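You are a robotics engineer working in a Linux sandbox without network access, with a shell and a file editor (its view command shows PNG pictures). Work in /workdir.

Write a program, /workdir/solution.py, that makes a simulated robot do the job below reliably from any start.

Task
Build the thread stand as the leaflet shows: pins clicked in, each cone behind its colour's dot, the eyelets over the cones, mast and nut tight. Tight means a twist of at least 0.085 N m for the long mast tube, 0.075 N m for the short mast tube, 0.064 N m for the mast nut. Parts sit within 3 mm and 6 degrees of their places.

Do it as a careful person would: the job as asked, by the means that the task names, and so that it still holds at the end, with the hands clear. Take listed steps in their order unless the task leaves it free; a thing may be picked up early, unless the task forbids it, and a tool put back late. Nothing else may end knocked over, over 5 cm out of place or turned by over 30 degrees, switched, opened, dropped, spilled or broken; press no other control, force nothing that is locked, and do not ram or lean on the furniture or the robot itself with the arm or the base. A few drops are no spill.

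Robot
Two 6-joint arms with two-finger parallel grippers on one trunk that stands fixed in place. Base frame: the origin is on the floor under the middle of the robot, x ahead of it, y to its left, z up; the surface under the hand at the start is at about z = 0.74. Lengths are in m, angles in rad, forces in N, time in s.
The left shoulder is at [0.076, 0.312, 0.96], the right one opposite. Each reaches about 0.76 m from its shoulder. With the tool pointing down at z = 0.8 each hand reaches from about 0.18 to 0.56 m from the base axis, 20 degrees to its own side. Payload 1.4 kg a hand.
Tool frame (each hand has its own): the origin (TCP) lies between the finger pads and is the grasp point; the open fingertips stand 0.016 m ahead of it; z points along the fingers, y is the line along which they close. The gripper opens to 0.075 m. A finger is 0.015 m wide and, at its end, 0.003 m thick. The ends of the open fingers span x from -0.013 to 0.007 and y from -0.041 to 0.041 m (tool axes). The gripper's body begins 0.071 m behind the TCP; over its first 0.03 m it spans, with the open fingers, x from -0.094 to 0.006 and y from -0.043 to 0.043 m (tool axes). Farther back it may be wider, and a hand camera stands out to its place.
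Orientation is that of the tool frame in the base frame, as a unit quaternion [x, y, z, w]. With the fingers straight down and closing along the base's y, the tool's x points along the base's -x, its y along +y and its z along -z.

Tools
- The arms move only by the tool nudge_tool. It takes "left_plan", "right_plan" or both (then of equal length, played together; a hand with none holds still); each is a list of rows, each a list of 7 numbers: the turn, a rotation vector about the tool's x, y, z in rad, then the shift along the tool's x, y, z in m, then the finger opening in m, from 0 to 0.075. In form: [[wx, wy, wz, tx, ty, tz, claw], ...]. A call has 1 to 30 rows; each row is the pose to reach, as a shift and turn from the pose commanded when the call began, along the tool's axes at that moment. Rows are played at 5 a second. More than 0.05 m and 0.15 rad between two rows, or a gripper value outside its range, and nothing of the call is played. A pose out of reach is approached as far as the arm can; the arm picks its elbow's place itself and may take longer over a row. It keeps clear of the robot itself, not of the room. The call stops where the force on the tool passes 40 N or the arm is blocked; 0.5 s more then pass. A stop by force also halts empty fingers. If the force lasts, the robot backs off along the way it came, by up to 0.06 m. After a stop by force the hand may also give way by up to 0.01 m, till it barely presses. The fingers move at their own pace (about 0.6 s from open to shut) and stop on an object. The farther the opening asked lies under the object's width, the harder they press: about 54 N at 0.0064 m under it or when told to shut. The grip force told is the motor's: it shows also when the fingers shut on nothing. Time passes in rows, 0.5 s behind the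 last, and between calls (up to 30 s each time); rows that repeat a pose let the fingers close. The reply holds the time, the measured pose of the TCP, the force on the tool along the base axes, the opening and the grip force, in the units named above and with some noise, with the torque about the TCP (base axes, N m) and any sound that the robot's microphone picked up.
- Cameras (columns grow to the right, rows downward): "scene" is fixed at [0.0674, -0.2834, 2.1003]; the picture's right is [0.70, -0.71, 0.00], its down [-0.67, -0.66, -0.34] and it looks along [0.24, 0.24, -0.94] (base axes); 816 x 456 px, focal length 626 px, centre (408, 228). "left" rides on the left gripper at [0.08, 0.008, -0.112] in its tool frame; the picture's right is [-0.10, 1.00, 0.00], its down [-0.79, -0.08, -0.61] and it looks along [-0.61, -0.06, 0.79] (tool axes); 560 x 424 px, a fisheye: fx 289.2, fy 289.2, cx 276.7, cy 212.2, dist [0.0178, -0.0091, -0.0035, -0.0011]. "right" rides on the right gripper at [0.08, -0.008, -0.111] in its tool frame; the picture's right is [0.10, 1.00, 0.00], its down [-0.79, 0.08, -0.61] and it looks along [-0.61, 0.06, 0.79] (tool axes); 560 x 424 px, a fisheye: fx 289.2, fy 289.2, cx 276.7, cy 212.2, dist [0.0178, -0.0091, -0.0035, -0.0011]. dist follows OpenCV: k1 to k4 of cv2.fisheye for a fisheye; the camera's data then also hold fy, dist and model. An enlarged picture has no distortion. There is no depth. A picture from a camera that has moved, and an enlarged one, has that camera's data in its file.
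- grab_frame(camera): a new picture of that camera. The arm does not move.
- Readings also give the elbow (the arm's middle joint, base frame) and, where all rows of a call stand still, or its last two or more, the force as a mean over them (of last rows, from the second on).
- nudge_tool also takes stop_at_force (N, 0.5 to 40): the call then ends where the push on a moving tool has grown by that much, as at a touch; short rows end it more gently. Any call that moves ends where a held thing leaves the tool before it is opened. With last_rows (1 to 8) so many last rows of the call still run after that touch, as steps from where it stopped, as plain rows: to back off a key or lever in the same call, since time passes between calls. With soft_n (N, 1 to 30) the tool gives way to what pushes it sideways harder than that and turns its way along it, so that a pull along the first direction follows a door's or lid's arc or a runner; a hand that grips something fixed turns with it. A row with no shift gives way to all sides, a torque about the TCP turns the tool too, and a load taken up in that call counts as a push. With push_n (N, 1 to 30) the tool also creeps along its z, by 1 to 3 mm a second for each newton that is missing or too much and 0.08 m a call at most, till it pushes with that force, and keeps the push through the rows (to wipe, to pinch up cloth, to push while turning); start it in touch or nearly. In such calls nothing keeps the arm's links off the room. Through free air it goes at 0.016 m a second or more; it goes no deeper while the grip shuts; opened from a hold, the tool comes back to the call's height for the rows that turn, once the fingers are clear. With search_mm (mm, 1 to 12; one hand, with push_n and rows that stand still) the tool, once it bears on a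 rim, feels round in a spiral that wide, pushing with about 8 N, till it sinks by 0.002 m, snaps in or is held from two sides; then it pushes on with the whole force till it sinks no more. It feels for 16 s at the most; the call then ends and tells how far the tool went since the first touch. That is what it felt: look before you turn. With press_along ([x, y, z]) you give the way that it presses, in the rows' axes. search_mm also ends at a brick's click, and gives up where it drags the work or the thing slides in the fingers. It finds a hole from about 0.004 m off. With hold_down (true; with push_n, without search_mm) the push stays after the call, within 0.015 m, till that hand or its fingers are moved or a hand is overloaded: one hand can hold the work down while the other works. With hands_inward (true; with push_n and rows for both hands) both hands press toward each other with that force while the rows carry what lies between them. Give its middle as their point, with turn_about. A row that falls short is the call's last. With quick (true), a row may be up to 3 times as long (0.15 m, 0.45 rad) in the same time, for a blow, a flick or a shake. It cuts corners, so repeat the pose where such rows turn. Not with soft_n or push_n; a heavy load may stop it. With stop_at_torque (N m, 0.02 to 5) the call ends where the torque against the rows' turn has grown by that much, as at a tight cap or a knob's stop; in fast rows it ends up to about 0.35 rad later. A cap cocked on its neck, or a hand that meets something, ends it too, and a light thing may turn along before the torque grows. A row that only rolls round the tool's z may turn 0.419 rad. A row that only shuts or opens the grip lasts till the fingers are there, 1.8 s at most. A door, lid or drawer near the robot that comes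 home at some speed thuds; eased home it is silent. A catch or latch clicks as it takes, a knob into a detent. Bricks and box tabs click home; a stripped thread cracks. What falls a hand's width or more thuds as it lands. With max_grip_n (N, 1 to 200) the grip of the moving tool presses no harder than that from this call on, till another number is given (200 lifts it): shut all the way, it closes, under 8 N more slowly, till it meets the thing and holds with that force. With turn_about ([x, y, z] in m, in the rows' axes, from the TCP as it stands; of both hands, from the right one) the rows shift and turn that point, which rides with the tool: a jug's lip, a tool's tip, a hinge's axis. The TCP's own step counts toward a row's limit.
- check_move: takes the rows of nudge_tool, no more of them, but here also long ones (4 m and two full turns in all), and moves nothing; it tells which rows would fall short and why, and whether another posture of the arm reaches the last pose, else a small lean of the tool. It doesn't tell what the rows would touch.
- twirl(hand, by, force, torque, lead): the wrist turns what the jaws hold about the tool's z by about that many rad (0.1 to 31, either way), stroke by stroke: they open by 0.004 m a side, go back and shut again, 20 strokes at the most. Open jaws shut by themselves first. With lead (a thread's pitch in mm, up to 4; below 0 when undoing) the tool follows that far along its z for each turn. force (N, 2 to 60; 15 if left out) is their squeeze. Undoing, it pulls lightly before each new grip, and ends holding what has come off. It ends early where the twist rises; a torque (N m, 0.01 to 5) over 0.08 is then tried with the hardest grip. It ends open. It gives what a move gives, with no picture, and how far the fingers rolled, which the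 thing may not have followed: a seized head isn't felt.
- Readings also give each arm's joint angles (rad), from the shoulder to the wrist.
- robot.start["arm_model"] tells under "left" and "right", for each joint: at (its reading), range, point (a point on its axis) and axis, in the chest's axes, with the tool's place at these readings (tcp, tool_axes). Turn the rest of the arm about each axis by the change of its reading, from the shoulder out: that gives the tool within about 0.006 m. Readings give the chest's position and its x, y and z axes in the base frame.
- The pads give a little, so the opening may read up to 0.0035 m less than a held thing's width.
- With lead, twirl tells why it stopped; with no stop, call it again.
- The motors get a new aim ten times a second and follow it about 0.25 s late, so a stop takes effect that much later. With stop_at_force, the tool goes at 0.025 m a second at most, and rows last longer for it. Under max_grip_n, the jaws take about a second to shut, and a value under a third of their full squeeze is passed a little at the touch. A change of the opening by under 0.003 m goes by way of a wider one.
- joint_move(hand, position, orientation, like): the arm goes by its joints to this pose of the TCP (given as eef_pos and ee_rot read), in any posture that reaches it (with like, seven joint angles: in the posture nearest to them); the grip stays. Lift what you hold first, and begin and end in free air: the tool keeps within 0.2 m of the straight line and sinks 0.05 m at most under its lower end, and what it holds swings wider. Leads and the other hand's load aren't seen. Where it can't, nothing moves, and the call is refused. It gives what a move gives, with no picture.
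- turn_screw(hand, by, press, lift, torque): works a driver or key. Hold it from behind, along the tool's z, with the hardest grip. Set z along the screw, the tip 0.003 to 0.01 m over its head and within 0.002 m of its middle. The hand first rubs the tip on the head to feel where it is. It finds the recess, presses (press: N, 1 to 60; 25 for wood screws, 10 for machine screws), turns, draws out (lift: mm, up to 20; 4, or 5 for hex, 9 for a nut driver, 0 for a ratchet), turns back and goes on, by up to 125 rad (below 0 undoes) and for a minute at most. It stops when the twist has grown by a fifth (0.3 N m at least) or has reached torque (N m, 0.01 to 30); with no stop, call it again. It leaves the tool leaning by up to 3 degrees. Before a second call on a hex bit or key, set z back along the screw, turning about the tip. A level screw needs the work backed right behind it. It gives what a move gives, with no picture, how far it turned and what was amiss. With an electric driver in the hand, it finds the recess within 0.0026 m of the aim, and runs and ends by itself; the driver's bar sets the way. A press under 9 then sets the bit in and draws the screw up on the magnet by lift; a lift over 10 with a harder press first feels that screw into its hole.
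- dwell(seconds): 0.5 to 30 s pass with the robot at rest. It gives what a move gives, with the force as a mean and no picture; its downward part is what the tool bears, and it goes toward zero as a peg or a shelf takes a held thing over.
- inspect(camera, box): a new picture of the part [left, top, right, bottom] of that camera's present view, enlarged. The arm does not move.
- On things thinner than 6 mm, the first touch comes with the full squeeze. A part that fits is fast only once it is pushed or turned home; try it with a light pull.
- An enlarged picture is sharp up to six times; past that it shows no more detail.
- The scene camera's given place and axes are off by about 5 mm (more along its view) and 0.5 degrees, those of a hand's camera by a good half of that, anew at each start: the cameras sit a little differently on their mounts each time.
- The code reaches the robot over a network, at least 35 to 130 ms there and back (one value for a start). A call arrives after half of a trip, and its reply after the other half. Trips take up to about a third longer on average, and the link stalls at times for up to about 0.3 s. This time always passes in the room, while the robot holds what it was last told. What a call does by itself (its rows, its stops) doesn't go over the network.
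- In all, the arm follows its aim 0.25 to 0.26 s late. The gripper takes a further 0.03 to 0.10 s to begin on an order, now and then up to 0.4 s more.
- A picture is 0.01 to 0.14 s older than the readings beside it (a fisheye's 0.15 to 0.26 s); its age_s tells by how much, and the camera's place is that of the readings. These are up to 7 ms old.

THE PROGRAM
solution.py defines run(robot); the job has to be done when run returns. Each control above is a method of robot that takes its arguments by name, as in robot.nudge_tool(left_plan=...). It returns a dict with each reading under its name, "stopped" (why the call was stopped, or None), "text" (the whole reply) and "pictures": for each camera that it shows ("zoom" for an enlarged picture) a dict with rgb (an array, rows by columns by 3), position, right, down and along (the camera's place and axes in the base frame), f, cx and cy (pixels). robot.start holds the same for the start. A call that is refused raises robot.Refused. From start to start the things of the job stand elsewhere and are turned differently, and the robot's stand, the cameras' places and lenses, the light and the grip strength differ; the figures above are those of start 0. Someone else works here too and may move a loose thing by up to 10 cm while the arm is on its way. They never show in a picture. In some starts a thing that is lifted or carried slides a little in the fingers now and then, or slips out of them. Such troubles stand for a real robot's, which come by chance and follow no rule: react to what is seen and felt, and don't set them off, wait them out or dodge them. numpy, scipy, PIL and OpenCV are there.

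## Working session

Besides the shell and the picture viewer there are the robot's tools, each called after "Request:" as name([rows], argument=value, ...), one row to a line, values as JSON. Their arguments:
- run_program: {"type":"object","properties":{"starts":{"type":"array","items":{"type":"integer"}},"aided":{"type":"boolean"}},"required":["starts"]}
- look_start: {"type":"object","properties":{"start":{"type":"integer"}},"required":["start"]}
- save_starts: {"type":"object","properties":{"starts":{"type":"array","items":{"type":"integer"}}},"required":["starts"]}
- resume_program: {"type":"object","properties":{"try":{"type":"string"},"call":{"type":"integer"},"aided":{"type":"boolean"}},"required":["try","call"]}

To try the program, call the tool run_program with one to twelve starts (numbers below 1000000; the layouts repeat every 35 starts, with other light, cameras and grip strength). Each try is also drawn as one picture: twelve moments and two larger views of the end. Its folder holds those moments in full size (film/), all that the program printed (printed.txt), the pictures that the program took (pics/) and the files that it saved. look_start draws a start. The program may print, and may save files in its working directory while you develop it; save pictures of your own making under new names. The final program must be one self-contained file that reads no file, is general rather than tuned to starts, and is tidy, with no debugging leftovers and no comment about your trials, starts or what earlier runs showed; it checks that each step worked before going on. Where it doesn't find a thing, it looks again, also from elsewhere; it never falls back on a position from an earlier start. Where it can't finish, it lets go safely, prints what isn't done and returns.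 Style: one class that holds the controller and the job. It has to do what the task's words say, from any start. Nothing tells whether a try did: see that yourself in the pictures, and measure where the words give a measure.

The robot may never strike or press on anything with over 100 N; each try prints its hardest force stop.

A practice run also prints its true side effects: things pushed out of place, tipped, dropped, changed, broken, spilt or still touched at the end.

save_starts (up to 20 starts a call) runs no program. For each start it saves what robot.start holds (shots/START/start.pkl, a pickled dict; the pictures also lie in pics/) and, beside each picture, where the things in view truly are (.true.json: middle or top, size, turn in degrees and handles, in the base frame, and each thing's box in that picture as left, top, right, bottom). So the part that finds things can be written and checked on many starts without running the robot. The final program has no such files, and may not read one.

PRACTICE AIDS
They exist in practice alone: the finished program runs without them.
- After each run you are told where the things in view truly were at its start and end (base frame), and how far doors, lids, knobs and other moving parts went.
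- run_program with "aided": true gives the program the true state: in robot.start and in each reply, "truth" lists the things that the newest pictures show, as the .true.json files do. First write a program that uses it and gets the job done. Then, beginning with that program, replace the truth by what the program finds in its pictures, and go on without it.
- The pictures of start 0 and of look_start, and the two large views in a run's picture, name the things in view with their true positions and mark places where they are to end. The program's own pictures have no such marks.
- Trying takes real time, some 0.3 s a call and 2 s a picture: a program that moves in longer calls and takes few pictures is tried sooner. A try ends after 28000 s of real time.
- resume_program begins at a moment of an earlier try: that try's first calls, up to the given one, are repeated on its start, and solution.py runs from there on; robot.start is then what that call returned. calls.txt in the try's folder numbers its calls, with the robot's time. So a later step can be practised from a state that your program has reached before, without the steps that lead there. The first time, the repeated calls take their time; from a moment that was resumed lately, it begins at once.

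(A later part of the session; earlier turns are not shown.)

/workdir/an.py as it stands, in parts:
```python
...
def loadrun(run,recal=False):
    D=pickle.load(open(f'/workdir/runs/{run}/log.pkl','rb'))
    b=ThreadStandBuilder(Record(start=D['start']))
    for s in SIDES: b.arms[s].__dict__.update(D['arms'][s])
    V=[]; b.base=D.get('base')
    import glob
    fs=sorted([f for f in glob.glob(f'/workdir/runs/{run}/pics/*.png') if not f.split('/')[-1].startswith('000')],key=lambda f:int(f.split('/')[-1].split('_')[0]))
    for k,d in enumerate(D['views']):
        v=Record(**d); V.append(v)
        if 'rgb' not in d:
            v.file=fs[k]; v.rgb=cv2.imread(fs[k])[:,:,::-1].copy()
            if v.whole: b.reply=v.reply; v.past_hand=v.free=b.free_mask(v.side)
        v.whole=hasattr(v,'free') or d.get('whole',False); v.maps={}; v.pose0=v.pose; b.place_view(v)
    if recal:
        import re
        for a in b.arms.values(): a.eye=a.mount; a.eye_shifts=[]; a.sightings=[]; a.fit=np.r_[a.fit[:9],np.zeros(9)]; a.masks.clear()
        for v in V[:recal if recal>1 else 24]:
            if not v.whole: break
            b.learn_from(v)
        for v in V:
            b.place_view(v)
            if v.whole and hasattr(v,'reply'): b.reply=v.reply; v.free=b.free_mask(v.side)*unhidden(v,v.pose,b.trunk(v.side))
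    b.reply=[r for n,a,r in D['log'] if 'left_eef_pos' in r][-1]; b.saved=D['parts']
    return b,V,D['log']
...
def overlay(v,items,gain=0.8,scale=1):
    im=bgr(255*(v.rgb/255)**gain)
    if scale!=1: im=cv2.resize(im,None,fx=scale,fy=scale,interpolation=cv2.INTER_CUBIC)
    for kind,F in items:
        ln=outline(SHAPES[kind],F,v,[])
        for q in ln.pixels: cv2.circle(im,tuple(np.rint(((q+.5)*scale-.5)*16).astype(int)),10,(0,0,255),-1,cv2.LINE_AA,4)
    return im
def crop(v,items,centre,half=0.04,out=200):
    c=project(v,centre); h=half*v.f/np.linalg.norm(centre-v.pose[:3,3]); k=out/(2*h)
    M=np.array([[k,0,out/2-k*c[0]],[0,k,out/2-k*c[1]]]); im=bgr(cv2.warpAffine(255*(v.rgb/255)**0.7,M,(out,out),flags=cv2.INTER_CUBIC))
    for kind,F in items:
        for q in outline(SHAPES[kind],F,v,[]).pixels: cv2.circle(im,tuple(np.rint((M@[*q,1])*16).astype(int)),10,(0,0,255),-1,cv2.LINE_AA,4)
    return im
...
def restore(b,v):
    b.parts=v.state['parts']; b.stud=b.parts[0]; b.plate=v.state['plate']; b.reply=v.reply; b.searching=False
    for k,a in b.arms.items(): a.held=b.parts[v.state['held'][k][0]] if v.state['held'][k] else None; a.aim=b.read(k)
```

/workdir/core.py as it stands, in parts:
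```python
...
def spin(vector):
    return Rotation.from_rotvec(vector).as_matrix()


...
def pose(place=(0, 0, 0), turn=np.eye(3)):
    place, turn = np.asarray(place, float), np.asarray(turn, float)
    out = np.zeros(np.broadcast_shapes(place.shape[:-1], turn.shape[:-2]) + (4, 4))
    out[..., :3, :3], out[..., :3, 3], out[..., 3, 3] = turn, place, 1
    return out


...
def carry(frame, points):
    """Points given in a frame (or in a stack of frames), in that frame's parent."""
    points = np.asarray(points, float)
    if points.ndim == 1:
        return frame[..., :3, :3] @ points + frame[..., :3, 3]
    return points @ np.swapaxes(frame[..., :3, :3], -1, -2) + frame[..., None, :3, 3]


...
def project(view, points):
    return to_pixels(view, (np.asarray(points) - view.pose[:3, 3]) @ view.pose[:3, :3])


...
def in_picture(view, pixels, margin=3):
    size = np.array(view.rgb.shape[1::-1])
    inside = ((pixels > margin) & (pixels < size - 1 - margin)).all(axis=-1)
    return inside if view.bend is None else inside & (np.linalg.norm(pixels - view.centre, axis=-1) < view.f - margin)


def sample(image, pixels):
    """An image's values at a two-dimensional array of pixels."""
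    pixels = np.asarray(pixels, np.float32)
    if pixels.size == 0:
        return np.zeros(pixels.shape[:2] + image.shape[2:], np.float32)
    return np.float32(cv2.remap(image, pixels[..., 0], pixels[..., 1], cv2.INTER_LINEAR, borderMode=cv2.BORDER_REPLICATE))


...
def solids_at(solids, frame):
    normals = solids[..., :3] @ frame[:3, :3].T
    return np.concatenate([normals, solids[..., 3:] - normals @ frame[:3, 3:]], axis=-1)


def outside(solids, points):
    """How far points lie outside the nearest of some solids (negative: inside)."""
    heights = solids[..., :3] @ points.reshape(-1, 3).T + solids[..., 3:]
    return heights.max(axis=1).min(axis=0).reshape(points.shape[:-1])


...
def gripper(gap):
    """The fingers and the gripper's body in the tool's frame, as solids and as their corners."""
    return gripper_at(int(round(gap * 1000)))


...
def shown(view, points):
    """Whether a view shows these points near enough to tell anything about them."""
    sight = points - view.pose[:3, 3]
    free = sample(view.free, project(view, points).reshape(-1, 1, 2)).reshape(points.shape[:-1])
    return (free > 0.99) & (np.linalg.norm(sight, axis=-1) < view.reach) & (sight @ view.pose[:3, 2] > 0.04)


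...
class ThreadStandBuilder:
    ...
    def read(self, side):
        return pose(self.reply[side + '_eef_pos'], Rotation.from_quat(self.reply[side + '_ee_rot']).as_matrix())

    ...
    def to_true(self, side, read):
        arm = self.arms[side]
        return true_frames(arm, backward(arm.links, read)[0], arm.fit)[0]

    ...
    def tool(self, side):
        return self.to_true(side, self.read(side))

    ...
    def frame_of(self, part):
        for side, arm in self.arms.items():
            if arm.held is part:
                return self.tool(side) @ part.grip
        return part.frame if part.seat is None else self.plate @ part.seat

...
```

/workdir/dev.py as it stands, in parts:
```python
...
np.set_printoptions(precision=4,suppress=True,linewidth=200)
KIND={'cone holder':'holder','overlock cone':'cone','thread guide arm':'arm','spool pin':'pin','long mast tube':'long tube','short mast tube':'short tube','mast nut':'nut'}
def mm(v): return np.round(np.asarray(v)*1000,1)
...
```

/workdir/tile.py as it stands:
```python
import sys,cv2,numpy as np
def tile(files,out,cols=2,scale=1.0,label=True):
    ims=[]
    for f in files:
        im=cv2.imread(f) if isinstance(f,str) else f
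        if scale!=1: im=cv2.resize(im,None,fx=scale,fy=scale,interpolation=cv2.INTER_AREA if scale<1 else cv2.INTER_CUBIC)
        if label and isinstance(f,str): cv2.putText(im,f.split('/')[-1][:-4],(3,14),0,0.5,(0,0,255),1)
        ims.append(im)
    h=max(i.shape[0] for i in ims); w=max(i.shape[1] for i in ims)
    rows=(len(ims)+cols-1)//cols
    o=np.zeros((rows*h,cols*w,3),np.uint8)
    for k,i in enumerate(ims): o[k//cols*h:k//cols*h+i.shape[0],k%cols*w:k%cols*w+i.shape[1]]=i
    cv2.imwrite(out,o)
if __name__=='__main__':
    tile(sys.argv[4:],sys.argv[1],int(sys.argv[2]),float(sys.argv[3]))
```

View /workdir/runs/029_start323/film.png

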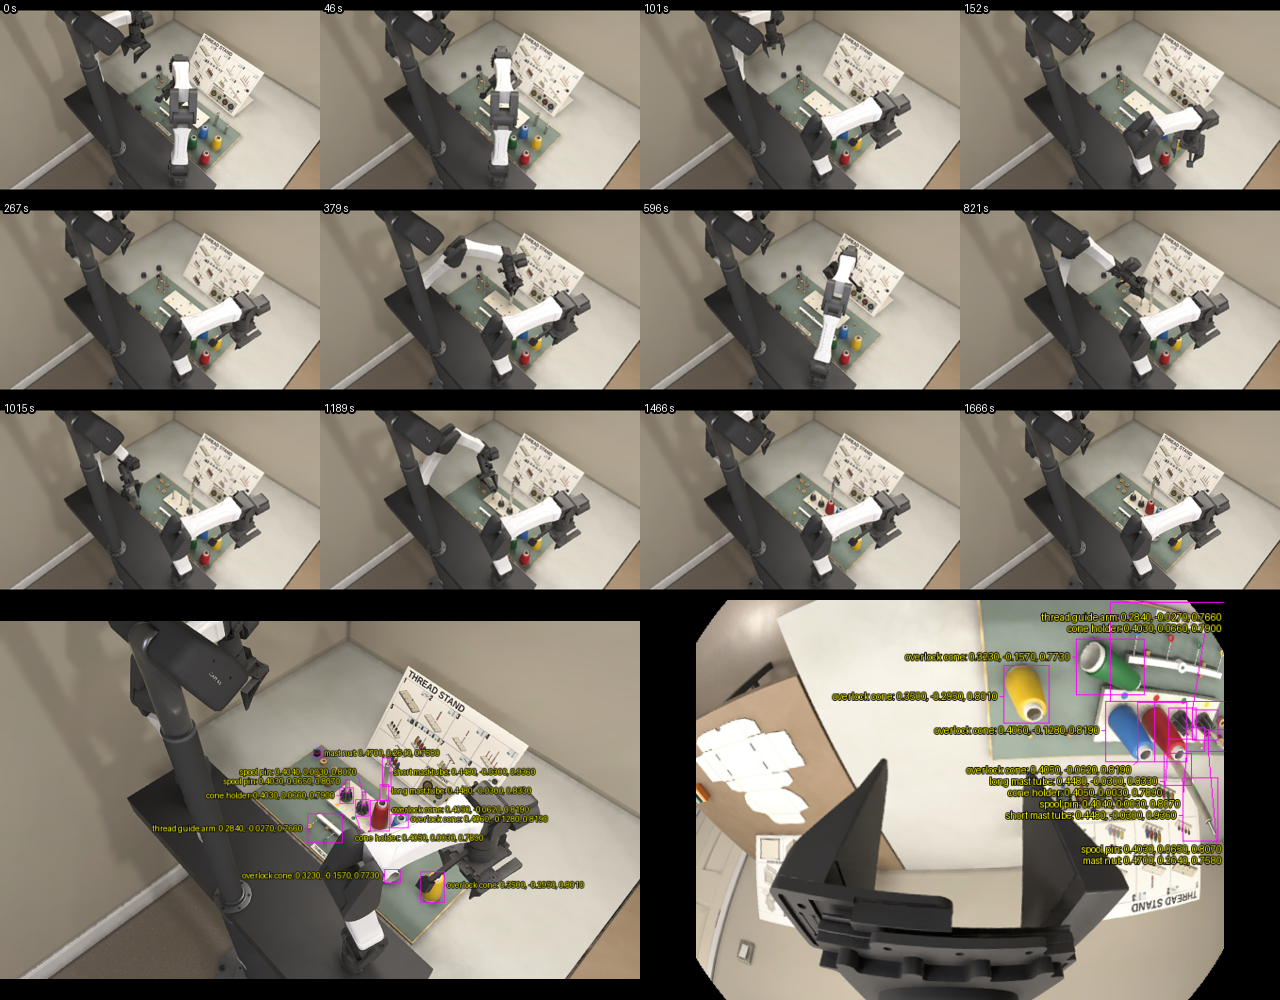

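```bash
cd /workdir; cat > /tmp/a2.py <<'E'
from an import *
b,V,L=loadrun('029_start323')
O=None
lt=[t for t in b.robot.start['truth'] if t['name']=='long mast tube']; O=np.array([lt[0]['centre'][0]-0.045,lt[0]['centre'][1]+0.18,0.769])
for n in range(895,938):
    name,a,r=L[n]
    s=''
    if r.get('truth'): s=str([(mm(np.array(t['centre'])-O).tolist(),t['tilt']) for t in r['truth'] if t['name']=='overlock cone' and t['centre'][1]-O[1]<-0.12])
    if 'left_eef_pos' in r:
        b.reply=r; T=b.tool('left')
        print(n+1,name,[ (k,len(v)) for k,v in a.items() if 'plan' in k],mm(T[:3,3]),T[:3,2].round(2),r['left_force'],r.get('heard') or '',s)
    else: print(n+1,name,a.get('camera'),s)
E
python /tmp/a2.py | cut -c1-260
```

```text
896 nudge_tool [('right_plan', 14)] [-130.4  396.1  266.1] [ 0.12  0.01 -0.99] [0.4, -0.6, 1.1]  [([-55.0, -265.0, 32.0], 0), ([-140.0, -180.0, 32.0], 0), ([-158.0, -276.0, 32.0], 0)]
897 grab_frame left [([-55.0, -265.0, 32.0], 0), ([-140.0, -180.0, 32.0], 0), ([-158.0, -276.0, 32.0], 0)]
898 grab_frame right [([-55.0, -265.0, 32.0], 0), ([-140.0, -180.0, 32.0], 0), ([-158.0, -276.0, 32.0], 0)]
899 nudge_tool [('left_plan', 26)] [-161.9 -235.9   93.1] [ 0.13 -0.78 -0.62] [-1.7, 2.5, -0.2]  [([-55.0, -265.0, 32.0], 0), ([-140.0, -180.0, 32.0], 0), ([-158.0, -276.0, 32.0], 0)]
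900 inspect left [([-55.0, -265.0, 32.0], 0), ([-140.0, -180.0, 32.0], 0), ([-158.0, -276.0, 32.0], 0)]
901 nudge_tool [('left_plan', 2)] [-161.5 -249.6   89.1] [ 0.14 -0.78 -0.61] [0.1, 2.4, 0.4]  [([-55.0, -265.0, 32.0], 0), ([-140.0, -180.0, 32.0], 0), ([-158.0, -276.0, 32.0], 0)]
902 nudge_tool [('left_plan', 2)] [-161.5 -253.7   80.8] [ 0.14 -0.78 -0.61] [-0.6, 2.3, 1.1]  [([-55.0, -265.0, 32.0], 0), ([-140.0, -180.0, 32.0], 0), ([-158.0, -276.0, 32.0], 0)]
903 nudge_tool [('left_plan', 2)] [-161.2 -262.2   75.7] [ 0.14 -0.78 -0.61] [-0.7, 3.7, 0.4]  [([-55.0, -265.0, 32.0], 0), ([-140.0, -180.0, 32.0], 0), ([-158.0, -276.0, 32.0], 0)]
904 nudge_tool [('left_plan', 2)] [-159.5 -269.    69.2] [ 0.14 -0.78 -0.61] [-0.9, 2.8, 0.3]  [([-55.0, -265.0, 32.0], 0), ([-140.0, -180.0, 32.0], 0), ([-158.0, -276.0, 32.0], 0)]
905 nudge_tool [('left_plan', 2)] [-158.8 -275.9   63.5] [ 0.14 -0.78 -0.61] [-0.9, 2.5, 0.0]  [([-55.0, -265.0, 32.0], 0), ([-140.0, -180.0, 32.0], 0), ([-158.0, -276.0, 32.0], 0)]
906 nudge_tool [('left_plan', 2)] [-158.9 -280.3   60.5] [ 0.13 -0.78 -0.61] [-1.7, 3.9, 0.9]  [([-55.0, -265.0, 32.0], 0), ([-140.0, -180.0, 32.0], 0), ([-158.0, -276.0, 32.0], 0)]
907 nudge_tool [('left_plan', 2)] [-158.3 -280.5   59.9] [ 0.14 -0.78 -0.61] [-0.7, 3.1, 0.2]  [([-55.0, -265.0, 32.0], 0), ([-140.0, -180.0, 32.0], 0), ([-158.0, -276.0, 32.0], 0)]
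908 nudge_tool [('left_plan', 3)] [-157.5 -280.7   59.7] [ 0.14 -0.78 -0.61] [-0.3, 2.1, 0.6]  [([-55.0, -265.0, 32.0], 0), ([-140.0, -180.0, 32.0], 0), ([-158.0, -277.0, 32.0], 1)]
909 nudge_tool [('left_plan', 4)] [-158.9 -278.    87. ] [ 0.13 -0.77 -0.62] [0.2, 0.5, -1.9]  [([-55.0, -265.0, 32.0], 0), ([-140.0, -180.0, 32.0], 0), ([-160.0, -273.0, 58.0], 1)]
910 nudge_tool [('left_plan', 14)] [  0.5 -29.9 177.9] [ 0.77 -0.15 -0.62] [1.6, -2.6, -1.0]  [([-55.0, -265.0, 32.0], 0), ([-82.0, -127.0, 4.0], 95)]
911 nudge_tool [('left_plan', 2)] [ -0.9 -29.7 178.8] [ 0.77 -0.15 -0.62] [0.8, -0.5, -2.1]  [([-55.0, -265.0, 32.0], 0), ([-82.0, -127.0, 4.0], 95)]
912 nudge_tool [('left_plan', 2)] [  0.2 -30.8 180.9] [ 0.77 -0.15 -0.62] [0.1, 0.4, -1.4]  [([-55.0, -265.0, 32.0], 0), ([-82.0, -127.0, 4.0], 95)]
913 nudge_tool [('left_plan', 2)] [ -0.3 -31.2 180.6] [ 0.77 -0.15 -0.62] [0.0, 0.2, -0.8]  [([-55.0, -265.0, 32.0], 0), ([-82.0, -127.0, 4.0], 95)]
914 inspect left [([-55.0, -265.0, 32.0], 0), ([-82.0, -127.0, 4.0], 95)]
915 nudge_tool [('left_plan', 2)] [  3.5 -31.1 175. ] [ 0.78 -0.14 -0.61] [-1.2, 0.9, -0.6]  [([-55.0, -265.0, 32.0], 0), ([-82.0, -127.0, 4.0], 95)]
916 nudge_tool [('left_plan', 2)] [  4.1 -32.9 171.9] [ 0.78 -0.14 -0.61] [-0.2, 0.1, -0.7]  [([-55.0, -265.0, 32.0], 0), ([-82.0, -127.0, 4.0], 95)]
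917 nudge_tool [('left_plan', 2)] [  5.2 -33.2 169.5] [ 0.78 -0.14 -0.61] [0.5, -0.5, -0.4]  [([-55.0, -265.0, 32.0], 0), ([-82.0, -127.0, 4.0], 95)]
918 nudge_tool [('left_plan', 2)] [  4.7 -33.2 167.4] [ 0.78 -0.14 -0.61] [-0.3, -0.1, 0.3]  [([-55.0, -265.0, 32.0], 0), ([-82.0, -127.0, 4.0], 95)]
919 nudge_tool [('left_plan', 2)] [  4.5 -32.8 166.1] [ 0.78 -0.14 -0.61] [-0.3, 0.2, -0.3]  [([-55.0, -265.0, 32.0], 0), ([-82.0, -127.0, 4.0], 95)]
920 nudge_tool [('left_plan', 2)] [  4.8 -32.5 164.4] [ 0.78 -0.14 -0.61] [-0.4, 0.5, 0.4]  [([-55.0, -265.0, 32.0], 0), ([-82.0, -127.0, 4.0], 95)]
921 nudge_tool [('left_plan', 2)] [  4.3 -32.9 162. ] [ 0.78 -0.14 -0.61] [-1.0, 0.6, 0.4]  [([-55.0, -265.0, 32.0], 0), ([-82.0, -127.0, 4.0], 95)]
922 nudge_tool [('left_plan', 2)] [  4.4 -32.7 160. ] [ 0.78 -0.14 -0.61] [0.1, -0.3, 0.9]  [([-55.0, -265.0, 32.0], 0), ([-82.0, -127.0, 4.0], 95)]
923 nudge_tool [('left_plan', 2)] [  4.3 -32.1 157.7] [ 0.78 -0.14 -0.61] [-0.2, -1.0, 0.6]  [([-55.0, -265.0, 32.0], 0), ([-82.0, -127.0, 4.0], 95)]
924 nudge_tool [('left_plan', 2)] [  4.2 -32.8 150.5] [ 0.78 -0.14 -0.61] [-0.7, -1.0, 0.3]  [([-55.0, -265.0, 32.0], 0), ([-82.0, -127.0, 4.0], 95)]
925 nudge_tool [('left_plan', 2)] [  4.9 -32.2 142.7] [ 0.78 -0.13 -0.61] [0.2, -0.8, 0.2]  [([-55.0, -265.0, 32.0], 0), ([-82.0, -127.0, 4.0], 95)]
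926 nudge_tool [('left_plan', 2)] [  5.6 -32.7 135.8] [ 0.78 -0.14 -0.61] [0.4, 0.4, 0.6]  [([-55.0, -265.0, 32.0], 0), ([-82.0, -127.0, 4.0], 95)]
927 nudge_tool [('left_plan', 2)] [  5.1 -32.5 126.9] [ 0.78 -0.13 -0.61] [0.8, -0.1, 0.8]  [([-55.0, -265.0, 32.0], 0), ([-82.0, -127.0, 4.0], 95)]
928 nudge_tool [('left_plan', 2)] [  4.8 -32.9 119.6] [ 0.78 -0.14 -0.61] [-0.1, -0.4, 0.4]  [([-55.0, -265.0, 32.0], 0), ([-82.0, -127.0, 4.0], 95)]
929 nudge_tool [('left_plan', 2)] [  4.5 -32.9 110.6] [ 0.78 -0.13 -0.61] [-0.2, -0.7, 0.3]  [([-55.0, -265.0, 32.0], 0), ([-82.0, -127.0, 4.0], 95)]
930 nudge_tool [('left_plan', 2)] [  4.1 -33.3 103.1] [ 0.78 -0.13 -0.61] [-0.3, 0.7, 0.7]  [([-55.0, -265.0, 32.0], 0), ([-82.0, -127.0, 4.0], 95)]
931 nudge_tool [('left_plan', 2)] [  4.4 -32.9  95.5] [ 0.78 -0.14 -0.61] [-0.4, 0.3, -0.5]  [([-55.0, -265.0, 32.0], 0), ([-82.0, -127.0, 4.0], 95)]
932 nudge_tool [('left_plan', 2)] [  5.2 -33.6  86.6] [ 0.78 -0.13 -0.61] [0.1, -0.3, 1.0]  [([-55.0, -265.0, 32.0], 0), ([-82.0, -127.0, 4.0], 95)]
933 nudge_tool [('left_plan', 2)] [  4.7 -32.5  79.4] [ 0.78 -0.14 -0.61] [0.6, 0.7, -0.6]  [([-55.0, -265.0, 32.0], 0), ([-82.0, -127.0, 4.0], 95)]
934 nudge_tool [('left_plan', 2)] [  4.6 -32.6  75.6] [ 0.78 -0.14 -0.61] [-0.8, -0.8, 0.5]  [([-55.0, -265.0, 32.0], 0), ([-82.0, -127.0, 4.0], 95)]
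935 nudge_tool [('left_plan', 1)] [  5.9 -32.7  76.2] [ 0.78 -0.13 -0.61] [-1.1, 1.3, 0.0]  [([-55.0, -265.0, 32.0], 0), ([-82.0, -127.0, 4.0], 95)]
936 nudge_tool [('left_plan', 8)] [-31.9 -28.9 107.6] [ 0.78 -0.14 -0.6 ] [1.1, -2.0, -1.0]  [([-55.0, -265.0, 32.0], 0), ([-82.0, -127.0, 4.0], 95)]
937 inspect left [([-55.0, -265.0, 32.0], 0), ([-82.0, -127.0, 4.0], 95)]
938 nudge_tool [('left_plan', 20)] [-125.1  395.3  266.8] [ 0.12  0.02 -0.99] [-0.2, 0.0, -2.0]  [([-55.0, -265.0, 32.0], 0), ([-82.0, -127.0, 4.0], 95)]
```

```bash
cd /workdir; cat > /tmp/a3.py <<'E'
from an import *
b,V,L=loadrun('029_start323')
v=[v for v in V if v.n==914][0]; restore(b,v)
name,a,r=L[909]; rows=np.array(a['left_plan']); 
arm=b.arms['left']
b.reply=L[908][2]; start=b.read('left')
green=[p for p in b.parts if p.colour=='green'][0]; print(green.frame)
G=carry(green.frame,SHAPES['cone'].cloud)
red=arm.held
for row in np.vstack([np.zeros(7),rows]):
    T=b.to_true('left',start@pose(row[3:6],spin(row[:3])))
    F=T@red.grip
    d=outside(solids_at(SHAPES['cone'].solids,F),G).min(); g=outside(solids_at(gripper(0.04).solids,T),G).min()
    print(mm(T[:3,3]),T[:3,2].round(2),'foot',mm(F[:3,3]),F[:3,2].round(2),mm(d),mm(g))
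E
python /tmp/a3.py
```

```text
[[ 1.     0.01   0.    -0.138]
 [-0.01   1.     0.    -0.181]
 [ 0.    -0.     1.    -0.018]
 [ 0.     0.     0.     1.   ]]
[-158.9 -278.    87. ] [ 0.13 -0.77 -0.62] foot [-159.3 -276.2    9.3] [ 0.01 -0.02  1.  ] 42.1 26.7
[-161.7 -260.1  118.5] [ 0.13 -0.77 -0.62] foot [-162.1 -258.3   40.8] [ 0.01 -0.02  1.  ] 28.3 60.6
[-165.4 -239.5  147.9] [ 0.13 -0.77 -0.62] foot [-165.9 -237.8   70.2] [ 0.01 -0.02  1.  ] 15.5 70.6
[-165.4 -239.5  147.9] [ 0.13 -0.77 -0.62] foot [-165.9 -237.8   70.2] [ 0.01 -0.02  1.  ] 15.5 70.6
[-144.  -223.   149.5] [ 0.22 -0.74 -0.64] foot [-145.6 -219.9   71.9] [ 0.02 -0.04  1.  ] 2.6 62.2
[-123.4 -205.3  151.3] [ 0.3  -0.69 -0.65] foot [-126.2 -201.3   73.8] [ 0.03 -0.05  1.  ] -1.5 56.7
[-103.9 -186.5  153.5] [ 0.38 -0.65 -0.66] foot [-107.6 -182.1   76. ] [ 0.05 -0.05  1.  ] -1.0 54.2
[ -85.4 -166.7  156. ] [ 0.46 -0.59 -0.67] foot [ -89.9 -162.2   78.5] [ 0.05 -0.05  1.  ] 11.3 55.2
[ -68.  -146.   158.7] [ 0.53 -0.52 -0.67] foot [ -72.9 -141.7   81.3] [ 0.06 -0.05  1.  ] 26.5 59.6
[ -51.8 -124.3  161.8] [ 0.59 -0.46 -0.67] foot [ -56.7 -120.7   84.4] [ 0.06 -0.04  1.  ] 47.3 69.4
[ -36.7 -101.9  165.3] [ 0.65 -0.38 -0.66] foot [-41.3 -99.   87.8] [ 0.05 -0.04  1.  ] 69.2 80.0
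[-22.9 -78.8 169.1] [ 0.7  -0.3  -0.65] foot [-26.6 -76.6  91.5] [ 0.04 -0.03  1.  ] 91.8 93.6
[-10.4 -55.1 173.2] [ 0.74 -0.22 -0.63] foot [-12.7 -53.7  95.6] [ 0.03 -0.02  1.  ] 115.1 109.5
[  0.8 -30.8 177.8] [ 0.78 -0.14 -0.61] foot [  0.3 -30.1 100.1] [ 0.   -0.01  1.  ] 139.9 127.3
[  0.8 -30.8 177.8] [ 0.78 -0.14 -0.61] foot [  0.3 -30.1 100.1] [ 0.   -0.01  1.  ] 139.9 127.3
```

```bash
cd /workdir; cat > /tmp/a4.py <<'E'
from an import *
b,V,L=loadrun('029_start323')
ims=[]
for v in V:
    if v.state['held']['left'] and (v.n>660 and v.n<720 or v.n==914):
        restore(b,v); p=b.arms['left'].held
        items=[(p.kind,b.frame_of(p))]+[(q.kind,b.frame_of(q)) for q in b.parts if q.seat is not None and q.kind in('pin',)]
        im=overlay(v,items); print(v.n,v.side,im.shape,mm(v.pose[:3,3]),mm(b.frame_of(p)[:3,3]),b.tool('left')[:3,2].round(2))
        ims.append(cv2.resize(im,None,fx=400/max(im.shape),fy=400/max(im.shape)))
tile(ims,'/tmp/o.png',3)
E
python /tmp/a4.py
```

```text
676 left (560, 560, 3) [ -2.8 126.7 264.6] [  0.   98.3 102.6] [-0.18 -0.68 -0.71]
698 left (560, 560, 3) [  1.  121.2 267.9] [ -1.2  98.7 101.9] [-0.25 -0.66 -0.71]
914 left (560, 560, 3) [-137.5    4.5  187.3] [ -1.3 -31.3 102.9] [ 0.77 -0.15 -0.62]
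```

View /tmp/o.png

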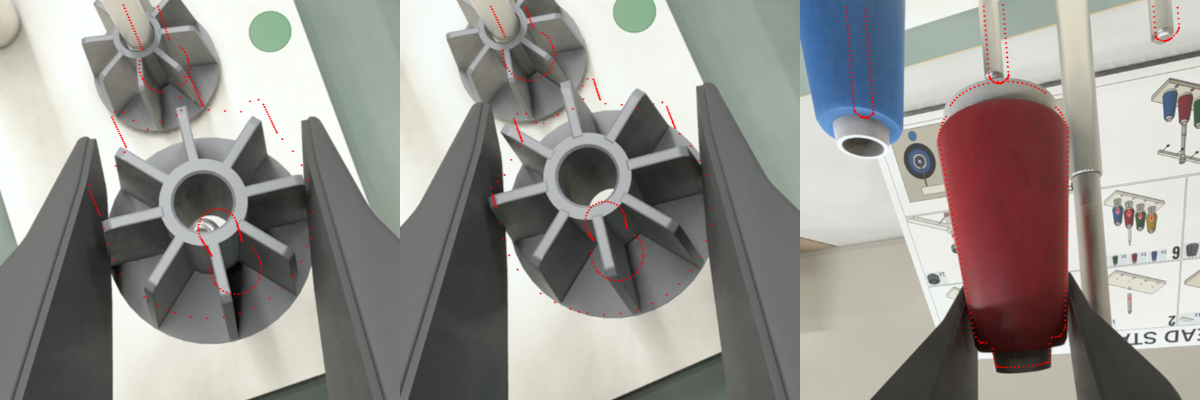

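```bash
cd /workdir; cat > /tmp/a5.py <<'E'
from an import *
b,V,L=loadrun('029_start316')
lt=[t for t in b.robot.start['truth'] if t['name']=='long mast tube']; O=np.array([lt[0]['centre'][0]-0.045,lt[0]['centre'][1]+0.18,0.769])
ims=[]
for v in V:
    if v.n>1020 and not v.whole:
        t=[t for t in v.truth if t['name']=='mast nut']
        if not t: continue
        T=np.array(t[0]['centre'])-O
        if in_picture(v,project(v,T),30):
            im=crop(v,[],T,0.022,180); cv2.putText(im,'%d t%d y%d'%(v.n,t[0]['tilt'],t[0]['yaw']),(2,12),0,0.4,(0,0,255),1); ims.append(im)
print(len(ims))
tile(ims[:35],'/tmp/o.png',7)
E
python /tmp/a5.py
cat > /tmp/a6.py <<'E'
from an import *
import glob
for run in sorted(glob.glob('runs/02[579]_start*')):
    try: b,V,L=loadrun(run[5:])
    except Exception as e: print(run,e); continue
    out=[]
    for side in SIDES:
        rows=[]
        for v in [v for v in V[:36] if v.whole and v.side==side]:
            P=np.array([[-0.07,0.12,-0.018],[-0.08,-0.14,-0.018],[0.085,0.05,-0.018],[0.085,-0.1,-0.018],[-0.17,0.1,-0.018]]); W=np.array([[0.025,0.065,0],[0.025,-0.065,0]]); Tb=np.array([[0.13,0.2,-0.029],[0.13,-0.2,-0.029],[-0.05,0.42,-0.029],[-0.05,-0.38,-0.029]])
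            L_=np.log(cv2.GaussianBlur(np.float32(v.rgb),(0,0),1.5)+12)
            def m(P):
                ok=shown(v,P)
                return np.median(sample(L_,project(v,P[ok])[None])[0],axis=0) if ok.any() else np.full(3,np.nan)
            rows.append([m(P),m(W),m(Tb)])
        r=np.nanmedian(np.array(rows),axis=0)
        out.append(' | '.join('%.2f %5.2f %5.2f'%(x[1],x[0]-x[1],x[2]-x[1]) for x in r))
    print(run[5:],'   ||   '.join(out))
E
python /tmp/a6.py 2>&1 | grep -v Warn
```

```text
26
Traceback (most recent call last):
  File "/tmp/a6.py", line 15, in <module>
    rows.append([m(P),m(W),m(Tb)])
                 ~^^^
  File "/tmp/a6.py", line 13, in m
    ok=shown(v,P)
  File "/workdir/core.py", line 676, in shown
    return (free > 0.99) & (np.linalg.norm(sight, axis=-1) < view.reach) & (sight @ view.pose[:3, 2] > 0.04)
                                                             ^^^^^^^^^^
AttributeError: 'types.SimpleNamespace' object has no attribute 'reach'
```

View /tmp/o.png

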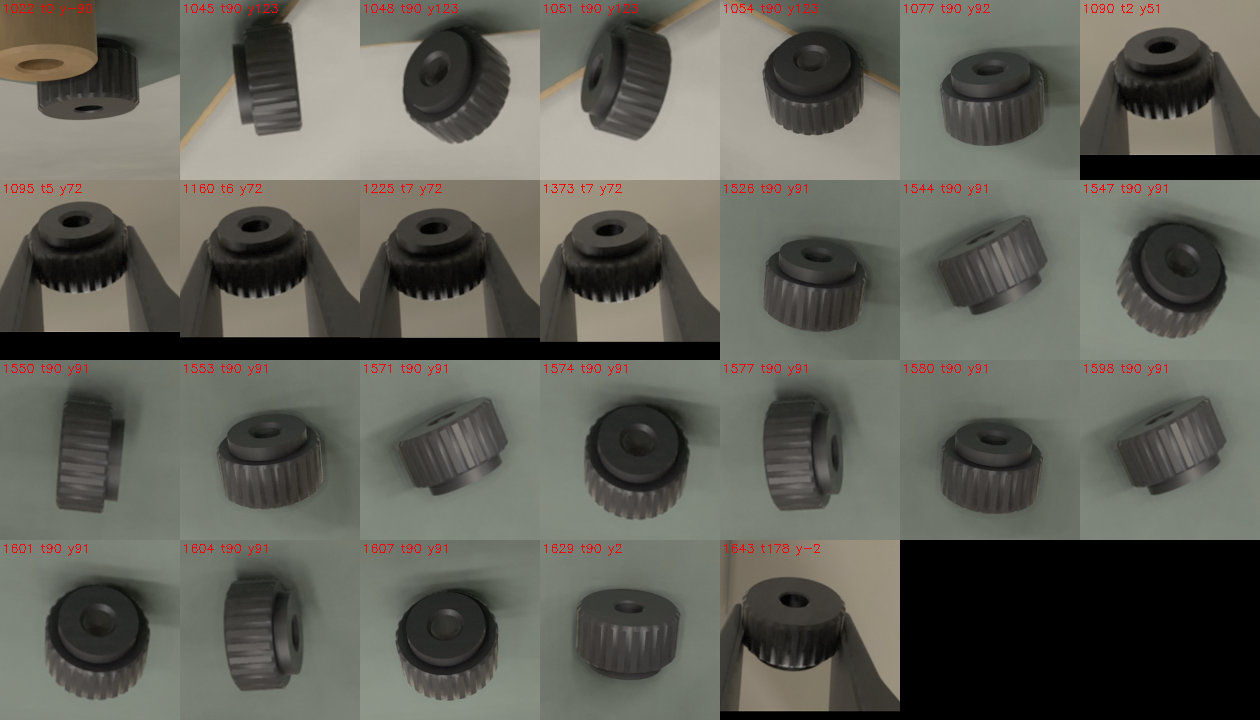

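```bash
cd /workdir; sed -i 's/v.maps={}; v.pose0/v.maps={}; v.reach=getattr(v,"reach",0.5); v.pose0/' an.py; cat > /tmp/a7.py <<'E'
from an import *
b,V,L=loadrun('029_start316')
lt=[t for t in b.robot.start['truth'] if t['name']=='long mast tube']; O=np.array([lt[0]['centre'][0]-0.045,lt[0]['centre'][1]+0.18,0.769])
print(O)
for n in list(range(1510,1533))+list(range(1551,1560))+list(range(1578,1588)):
    name,a,r=L[n]
    s=str([(t['yaw']) for t in r.get('truth',[]) if t['name']=='thread guide arm'])
    side=[k[:-5] for k in a if 'plan' in k]
    if side:
        side=side[0]; b.reply=r; T=b.tool(side)
        print(n+1,side,len(a[side+'_plan']),np.round(a[side+'_plan'][-1],3),mm(T[:3,3]),T[:3,2].round(2),T[:3,0].round(2),r[side+'_force'],np.round(r[side+'_joint angles'],2),r.get('heard') or '',s)
    else: print(n+1,name,a.get('camera'),s)
E
python /tmp/a7.py | cut -c1-260; python /tmp/a6.py 2>&1 | grep -v "Warn\|r=np"
```

```text
[ 0.505 -0.03   0.769]
1511 left 2 [ 0.     0.     0.     0.002  0.    -0.     0.   ] [ 38.3  -6.  228.5] [0.96 0.26 0.1 ] [ 0.1   0.01 -1.  ] [-1.5, 1.5, 3.0] [ 0.88  0.78  0.    1.61 -1.08  2.71 -0.16]  [-89.0]
1512 left 2 [-0.    -0.    -0.    -0.013 -0.001  0.001  0.   ] [ 38.1  -7.3 234.4] [0.96 0.25 0.09] [ 0.09  0.02 -1.  ] [0.4, -0.6, -1.3] [ 0.88  0.77  0.    1.6  -1.03  2.71 -0.16]  [-89.0]
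1513 left 6 [-0.009  0.001  0.001 -0.012 -0.003  0.001  0.   ] [ 39.3  -8.6 247.6] [0.96 0.26 0.09] [ 0.08  0.02 -1.  ] [0.9, -2.4, -2.0] [ 0.88  0.75  0.    1.57 -0.98  2.72 -0.14]  [-89.0]
1514 left 28 [ 0.159  1.555  0.199  0.194  0.051 -0.171  0.   ] [-117.4   -7.1   42.1] [ 0.1  0.  -1. ] [-1.  -0.  -0.1] [-2.0, 2.4, -0.4] [0.77 0.93 0.   1.13 0.99 1.65 0.8 ]  [-89.0]
1515 left 2 [ 0.    -0.    -0.     0.003  0.001  0.01   0.   ] [-120.    -6.2   31.8] [ 0.1  0.  -1. ] [-1.   0.  -0.1] [0.2, 0.8, 0.9] [0.77 0.94 0.   1.16 0.95 1.65 0.81]  [-89.0]
1516 left 2 [-0.     0.     0.     0.002  0.001  0.009  0.   ] [-121.5   -5.4   22.8] [ 0.1  0.  -1. ] [-1.  -0.  -0.1] [-0.3, 1.3, 1.4] [0.77 0.94 0.   1.18 0.92 1.65 0.81]  [-89.0]
1517 left 2 [-0.     0.     0.     0.001  0.     0.006  0.   ] [-121.3   -6.2   17.1] [ 0.1  0.  -1. ] [-1.  -0.  -0.1] [-0.1, 0.7, 0.7] [0.78 0.96 0.   1.18 0.91 1.65 0.81]  [-89.0]
1518 left 2 [-0.    -0.     0.     0.     0.001  0.005  0.   ] [-121.7   -5.8   11. ] [ 0.1  0.  -1. ] [-1.  -0.  -0.1] [0.6, 0.0, 1.2] [0.78 0.96 0.   1.19 0.89 1.65 0.81]  [-89.0]
1519 left 2 [-0.    -0.     0.    -0.     0.001  0.003  0.   ] [-121.6   -5.2    8.4] [ 0.1  0.  -1. ] [-1.  -0.  -0.1] [-0.7, 1.0, 1.2] [0.77 0.96 0.   1.2  0.88 1.65 0.81]  [-89.0]
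1520 left 2 [-0.     0.     0.     0.    -0.     0.003  0.   ] [-121.5   -5.6    5.5] [ 0.1  0.  -1. ] [-1.  -0.  -0.1] [-1.7, 2.2, 0.1] [0.77 0.97 0.   1.2  0.88 1.65 0.81]  [-89.0]
1521 left 2 [-0.     0.     0.     0.    -0.     0.003  0.   ] [-121.4   -5.4    3.4] [ 0.1  0.  -1. ] [-1.  -0.  -0.1] [-0.4, 1.7, 2.9] [0.77 0.98 0.   1.2  0.87 1.65 0.81]  [-89.0]
1522 left 1 [-0.    -0.003 -0.003  0.    -0.    -0.001  0.   ] [-121.6   -5.7    3.5] [ 0.1  0.  -1. ] [-1.  -0.  -0.1] [-2.3, 2.7, 2.2] [0.78 0.98 0.   1.2  0.87 1.65 0.81]  [-89.0]
1523 left 8 [ 0.     0.    -0.    -0.001  0.    -0.05   0.04 ] [-126.    -6.5   47.7] [ 0.09  0.   -1.  ] [-1.   -0.   -0.09] [1.2, 0.3, -1.7] [0.78 0.9  0.   1.16 0.99 1.65 0.82]  [-89.0]
1524 left 20 [-0.04  -0.079 -0.158  0.063  0.409 -0.232  0.075] [-232.1  399.9  270.3] [ 0.17  0.03 -0.98] [-0.97 -0.17 -0.18] [0.1, 0.8, 0.9] [-0.32 -0.2   0.    1.77  1.37  1.55 -0.11]  [-89.0]
1525 right 13 [-0.065  0.156 -0.229  0.011  0.356  0.218  0.04 ] [-123.6   -4.3   59.9] [ 0.01  0.01 -1.  ] [-1.   -0.03 -0.01] [-1.7, -1.6, 0.2] [0.66 0.74 0.   1.41 0.92 1.57 0.6 ]  [-89.0]
1526 inspect right [-89.0]
1527 right 2 [ 0.001  0.04  -0.019 -0.004  0.002  0.011  0.04 ] [-115.7    3.3   51.2] [-0.01  0.02 -1.  ] [-1.   -0.04  0.01] [-3.0, -1.6, 1.8] [0.65 0.8  0.   1.34 0.95 1.55 0.58]  [-99.0]
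1528 right 2 [ 0.    -0.     0.     0.002 -0.004  0.012  0.04 ] [-107.2    8.7   40.7] [ 0.03  0.05 -1.  ] [-1.   -0.04 -0.03] [-0.5, 2.3, 2.9] [0.65 0.8  0.   1.37 0.86 1.55 0.58]  [-102.0]
1529 right 2 [ 0.     0.     0.     0.006 -0.006  0.011  0.04 ] [-102.1   12.7   32. ] [ 0.08  0.09 -0.99] [-1.   -0.04 -0.08] [0.2, 2.0, 3.8] [0.65 0.78 0.   1.44 0.74 1.55 0.58]  [-100.0]
1530 right 2 [-0.081 -0.122 -0.02  -0.026  0.025 -0.01   0.04 ] [-97.1  19.3  35.7] [ 0.1   0.11 -0.99] [-0.99 -0.05 -0.11] [-2.6, -1.2, 0.8] [0.65 0.78 0.   1.43 0.72 1.54 0.57]  [-101.0]
1531 right 8 [ 0.    -0.    -0.    -0.002  0.002 -0.05   0.04 ] [-107.    11.6   81.3] [ 0.08  0.09 -0.99] [-1.   -0.05 -0.08] [-0.1, 0.2, -1.0] [0.65 0.7  0.   1.38 0.89 1.54 0.57]  [-98.0]
1532 right 13 [ 0.159 -0.082  0.257  0.118 -0.322 -0.243  0.075] [-226.7 -339.1  268.2] [ 0.14 -0.02 -0.99] [-0.96  0.22 -0.15] [1.5, -0.6, 0.7] [-0.33 -0.16  0.    1.72  1.38  1.54 -0.13]  [-98.0]
1533 right 11 [-0.359 -0.227 -1.228 -0.056  0.23   0.113  0.075] [-110.1 -133.7  169. ] [ 0.18  0.33 -0.93] [-0.46 -0.8  -0.38] [-1.8, -0.4, 0.0] [ 0.36  0.14  0.    1.83  0.81  1.32 -0.69]  [-98.0]
1552 left 15 [ 0.037  0.15   0.182  0.015 -0.421  0.216  0.04 ] [-121.5   -4.2   55.2] [ 0.02 -0.01 -1.  ] [-1.    0.02 -0.02] [-2.7, 2.6, 0.1] [0.75 0.96 0.   1.03 1.1  1.58 0.77]  [-98.0]
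1553 inspect left [-98.0]
1554 left 2 [ 0.004  0.064 -0.042 -0.005  0.     0.01   0.04 ] [-117.3   -5.3   46.5] [-0.03 -0.02 -1.  ] [-1.   -0.02  0.03] [-4.3, 1.0, 0.5] [0.73 1.03 0.   0.94 1.16 1.54 0.78]  [-96.0]
1555 left 2 [-0.    -0.    -0.    -0.001  0.001  0.01   0.04 ] [-112.8   -9.1   39.7] [-0.02 -0.03 -1.  ] [-1.   -0.02  0.02] [-1.5, -0.6, 2.4] [0.73 1.03 0.   0.95 1.12 1.54 0.78]  [-94.0]
1556 left 2 [-0.     0.    -0.     0.002  0.004  0.012  0.04 ] [-107.4  -15.2   29.4] [ 0.02 -0.07 -1.  ] [-1.   -0.02 -0.02] [-0.5, -2.0, 4.2] [0.73 1.02 0.   1.01 1.02 1.54 0.78]  [-93.0]
1557 left 1 [ 0.065 -0.06   0.008 -0.01  -0.017 -0.008  0.04 ] [-103.4  -21.8   30.5] [ 0.05 -0.09 -0.99] [-1.   -0.01 -0.04] [0.5, -2.7, 1.8] [0.74 1.02 0.   1.01 0.98 1.54 0.78]  [-90.0]
1558 left 8 [-0.    -0.     0.    -0.001  0.    -0.05   0.04 ] [-108.7  -12.    76.3] [ 0.02 -0.07 -1.  ] [-1.   -0.02 -0.02] [1.8, -2.1, 0.2] [0.73 0.96 0.   0.94 1.15 1.54 0.78]  [-95.0]
1559 left 18 [-0.101 -0.16  -0.141  0.092  0.403 -0.229  0.075] [-230.3  399.6  273.9] [ 0.18  0.02 -0.98] [-0.97 -0.18 -0.18] [0.0, 0.2, 1.4] [-0.32 -0.19  0.    1.75  1.38  1.54 -0.11]  [-95.0]
1560 right 11 [-0.359 -0.227 -1.228 -0.056  0.23   0.112  0.075] [-110.8 -135.2  168.6] [ 0.19  0.33 -0.92] [-0.46 -0.8  -0.38] [-0.4, -0.2, 0.3] [ 0.35  0.14  0.    1.84  0.8   1.32 -0.69]  [-95.0]
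1579 right 12 [-0.406  0.181 -0.193  0.006  0.335  0.217  0.04 ] [-124.8  -24.2   55.3] [-0.01  0.35 -0.94] [-1.   -0.01  0.  ] [-1.8, -1.9, -0.1] [0.5  0.58 0.   1.76 0.58 1.25 0.48]  [-96.0]
1580 inspect right [-96.0]
1581 right 2 [-0.002  0.033 -0.009 -0.004 -0.001  0.009  0.04 ] [-111.3  -17.9   51.4] [-0.    0.36 -0.93] [-1.   -0.02 -0.01] [-3.0, -2.3, 2.8] [0.5  0.62 0.   1.7  0.58 1.24 0.47]  [-97.0]
1582 right 2 [-0.     0.     0.     0.006 -0.004  0.011  0.04 ] [-104.6  -12.6   42.7] [ 0.05  0.39 -0.92] [-1.   -0.02 -0.06] [0.2, -1.7, 4.2] [0.5  0.63 0.   1.74 0.48 1.24 0.47]  [-98.0]
1583 right 2 [-0.     0.     0.     0.006 -0.006  0.011  0.04 ] [-99.6  -8.5  34.8] [ 0.09  0.41 -0.91] [-0.99 -0.02 -0.11] [-0.6, -1.9, 6.2] [0.5  0.62 0.   1.78 0.38 1.24 0.47]  [-98.0]
1584 right 2 [-0.069 -0.13  -0.062 -0.032  0.019 -0.008  0.04 ] [-93.2  -3.9  38.9] [ 0.12  0.43 -0.89] [-0.99 -0.02 -0.15] [0.2, 0.0, 2.5] [0.5  0.62 0.   1.78 0.34 1.24 0.47]  [-101.0]
1585 right 8 [ 0.002 -0.001 -0.001 -0.003  0.001 -0.05   0.04 ] [-105.1  -26.5   79.2] [ 0.09  0.42 -0.9 ] [-0.99 -0.03 -0.11] [0.5, 0.4, -1.0] [0.47 0.5  0.   1.78 0.51 1.23 0.43]  [-102.0]
1586 right 12 [ 0.492 -0.077  0.235  0.104 -0.19  -0.322  0.075] [-228.9 -336.1  267.2] [ 0.14 -0.01 -0.99] [-0.96  0.22 -0.14] [0.8, -0.7, -0.5] [-0.32 -0.18  0.    1.74  1.38  1.53 -0.13]  [-102.0]
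1587 right 11 [-0.359 -0.227 -1.228 -0.058  0.229  0.113  0.075] [-109.3 -134.9  169.6] [ 0.18  0.33 -0.93] [-0.46 -0.8  -0.38] [-1.2, 0.6, 0.7] [ 0.35  0.14  0.    1.82  0.81  1.32 -0.69]  [-102.0]
1588 grab_frame right [-102.0]
025_start210 5.08 -0.10 -0.09 | 5.56  0.01 -0.04 | 5.29  0.00 -0.06   ||   5.13 -0.10 -0.07 | 5.59 -0.00 -0.01 | 5.38 -0.01 -0.07
025_start212 4.92 -0.02 -0.13 | 5.50  0.04 -0.12 | 5.11  0.04 -0.10   ||   4.78 -0.04 -0.14 | 5.31  0.07 -0.14 | 5.08  0.06 -0.11
025_start213 5.05 -0.04 -0.10 | 5.49  0.04 -0.06 | 5.23  0.05 -0.08   ||   5.05 -0.06 -0.10 | 5.55  0.01 -0.04 | 5.33  0.03 -0.10
025_start215 5.06 -0.08 -0.09 | 5.56  0.01 -0.05 | 5.33  0.01 -0.08   ||   5.28 -0.06 -0.07 | 5.59 -0.00 -0.00 | 5.49  0.03 -0.07
025_start219 5.00 -0.04 -0.14 | 5.52  0.05 -0.13 | 5.20  0.05 -0.11   ||   4.86 -0.05 -0.15 | 5.42  0.06 -0.15 | 5.22  0.04 -0.12
025_start220 5.01 -0.07 -0.10 | 5.48  0.04 -0.09 | 5.21  0.03 -0.07   ||   5.05 -0.07 -0.10 | 5.51  0.03 -0.07 | 5.38  0.02 -0.08
027_start247 4.98 -0.13 -0.03 | 5.51  0.00 -0.04 | 5.18 -0.02 -0.02   ||   4.90 -0.14 -0.01 | 5.43 -0.00 -0.03 | 5.23 -0.04 -0.01
027_start251 5.06 -0.08 -0.06 | 5.48  0.01 -0.01 | 5.31  0.01 -0.04   ||   5.12 -0.04 -0.11 | 5.59  0.00 -0.04 | 5.45  0.05 -0.10
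027_start252 5.05 -0.08 -0.05 | 5.50  0.00 -0.02 | 5.30  0.02 -0.03   ||   4.99 -0.01 -0.08 | 5.53  0.04 -0.07 | 5.33  0.05 -0.03
027_start255 5.01 -0.11 -0.06 | 5.50 -0.01 -0.04 | 5.23 -0.02 -0.04   ||   5.03 -0.05 -0.08 | 5.54  0.04 -0.06 | 5.40  0.04 -0.06
027_start259 5.16 -0.09 -0.08 | 5.59 -0.00 -0.00 | 5.29  0.00 -0.05   ||   4.99 -0.06 -0.08 | 5.53  0.04 -0.09 | 5.19  0.03 -0.07
027_start267 4.98 -0.05 -0.12 | 5.50  0.05 -0.11 | 5.23  0.05 -0.09   ||   4.85 -0.02 -0.12 | 5.46  0.07 -0.11 | 5.27  0.07 -0.11
029_start316 4.85 -0.08 -0.11 | 5.41  0.04 -0.10 | 5.13  0.03 -0.08   ||   4.76 -0.06 -0.08 | 5.30  0.06 -0.12 | 5.13  0.04 -0.14
029_start321 5.24 -0.07 -0.07 | 5.59 -0.03  0.00 | 5.29  0.00 -0.04   ||   5.08 -0.03 -0.11 | 5.51  0.06 -0.09 | 5.32  0.06 -0.08
029_start322 5.05 -0.09 -0.07 | 5.56  0.03 -0.05 | 5.32  0.01 -0.04   ||   5.08 -0.11 -0.06 | 5.59 -0.01 -0.02 | 5.40 -0.04 -0.04
029_start323 5.04 -0.10 -0.07 | 5.52 -0.03 -0.03 | 5.23 -0.01 -0.04   ||   5.13 -0.13 -0.05 | 5.57 -0.07 -0.01 | 5.45 -0.05 -0.03
029_start332 5.15 -0.05 -0.14 | 5.59  0.00 -0.06 | 5.33  0.05 -0.11   ||   5.14 -0.06 -0.15 | 5.59  0.00 -0.04 | 5.49  0.04 -0.11
029_start337 4.93 -0.14 -0.02 | 5.48 -0.00 -0.01 | 5.28 -0.03 -0.01   ||   4.77 -0.09  0.01 | 5.35  0.01 -0.03 | 5.21 -0.02 -0.01
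029_start344 4.94 -0.10 -0.06 | 5.47  0.02 -0.06 | 5.07  0.01 -0.03   ||   4.83 -0.05 -0.07 | 5.32  0.06 -0.05 | 5.14  0.05 -0.09
029_start348 4.97 -0.05 -0.08 | 5.46  0.04 -0.06 | 5.13  0.05 -0.06   ||   5.03 -0.08 -0.05 | 5.54  0.02 -0.04 | 5.30  0.01 -0.04
```

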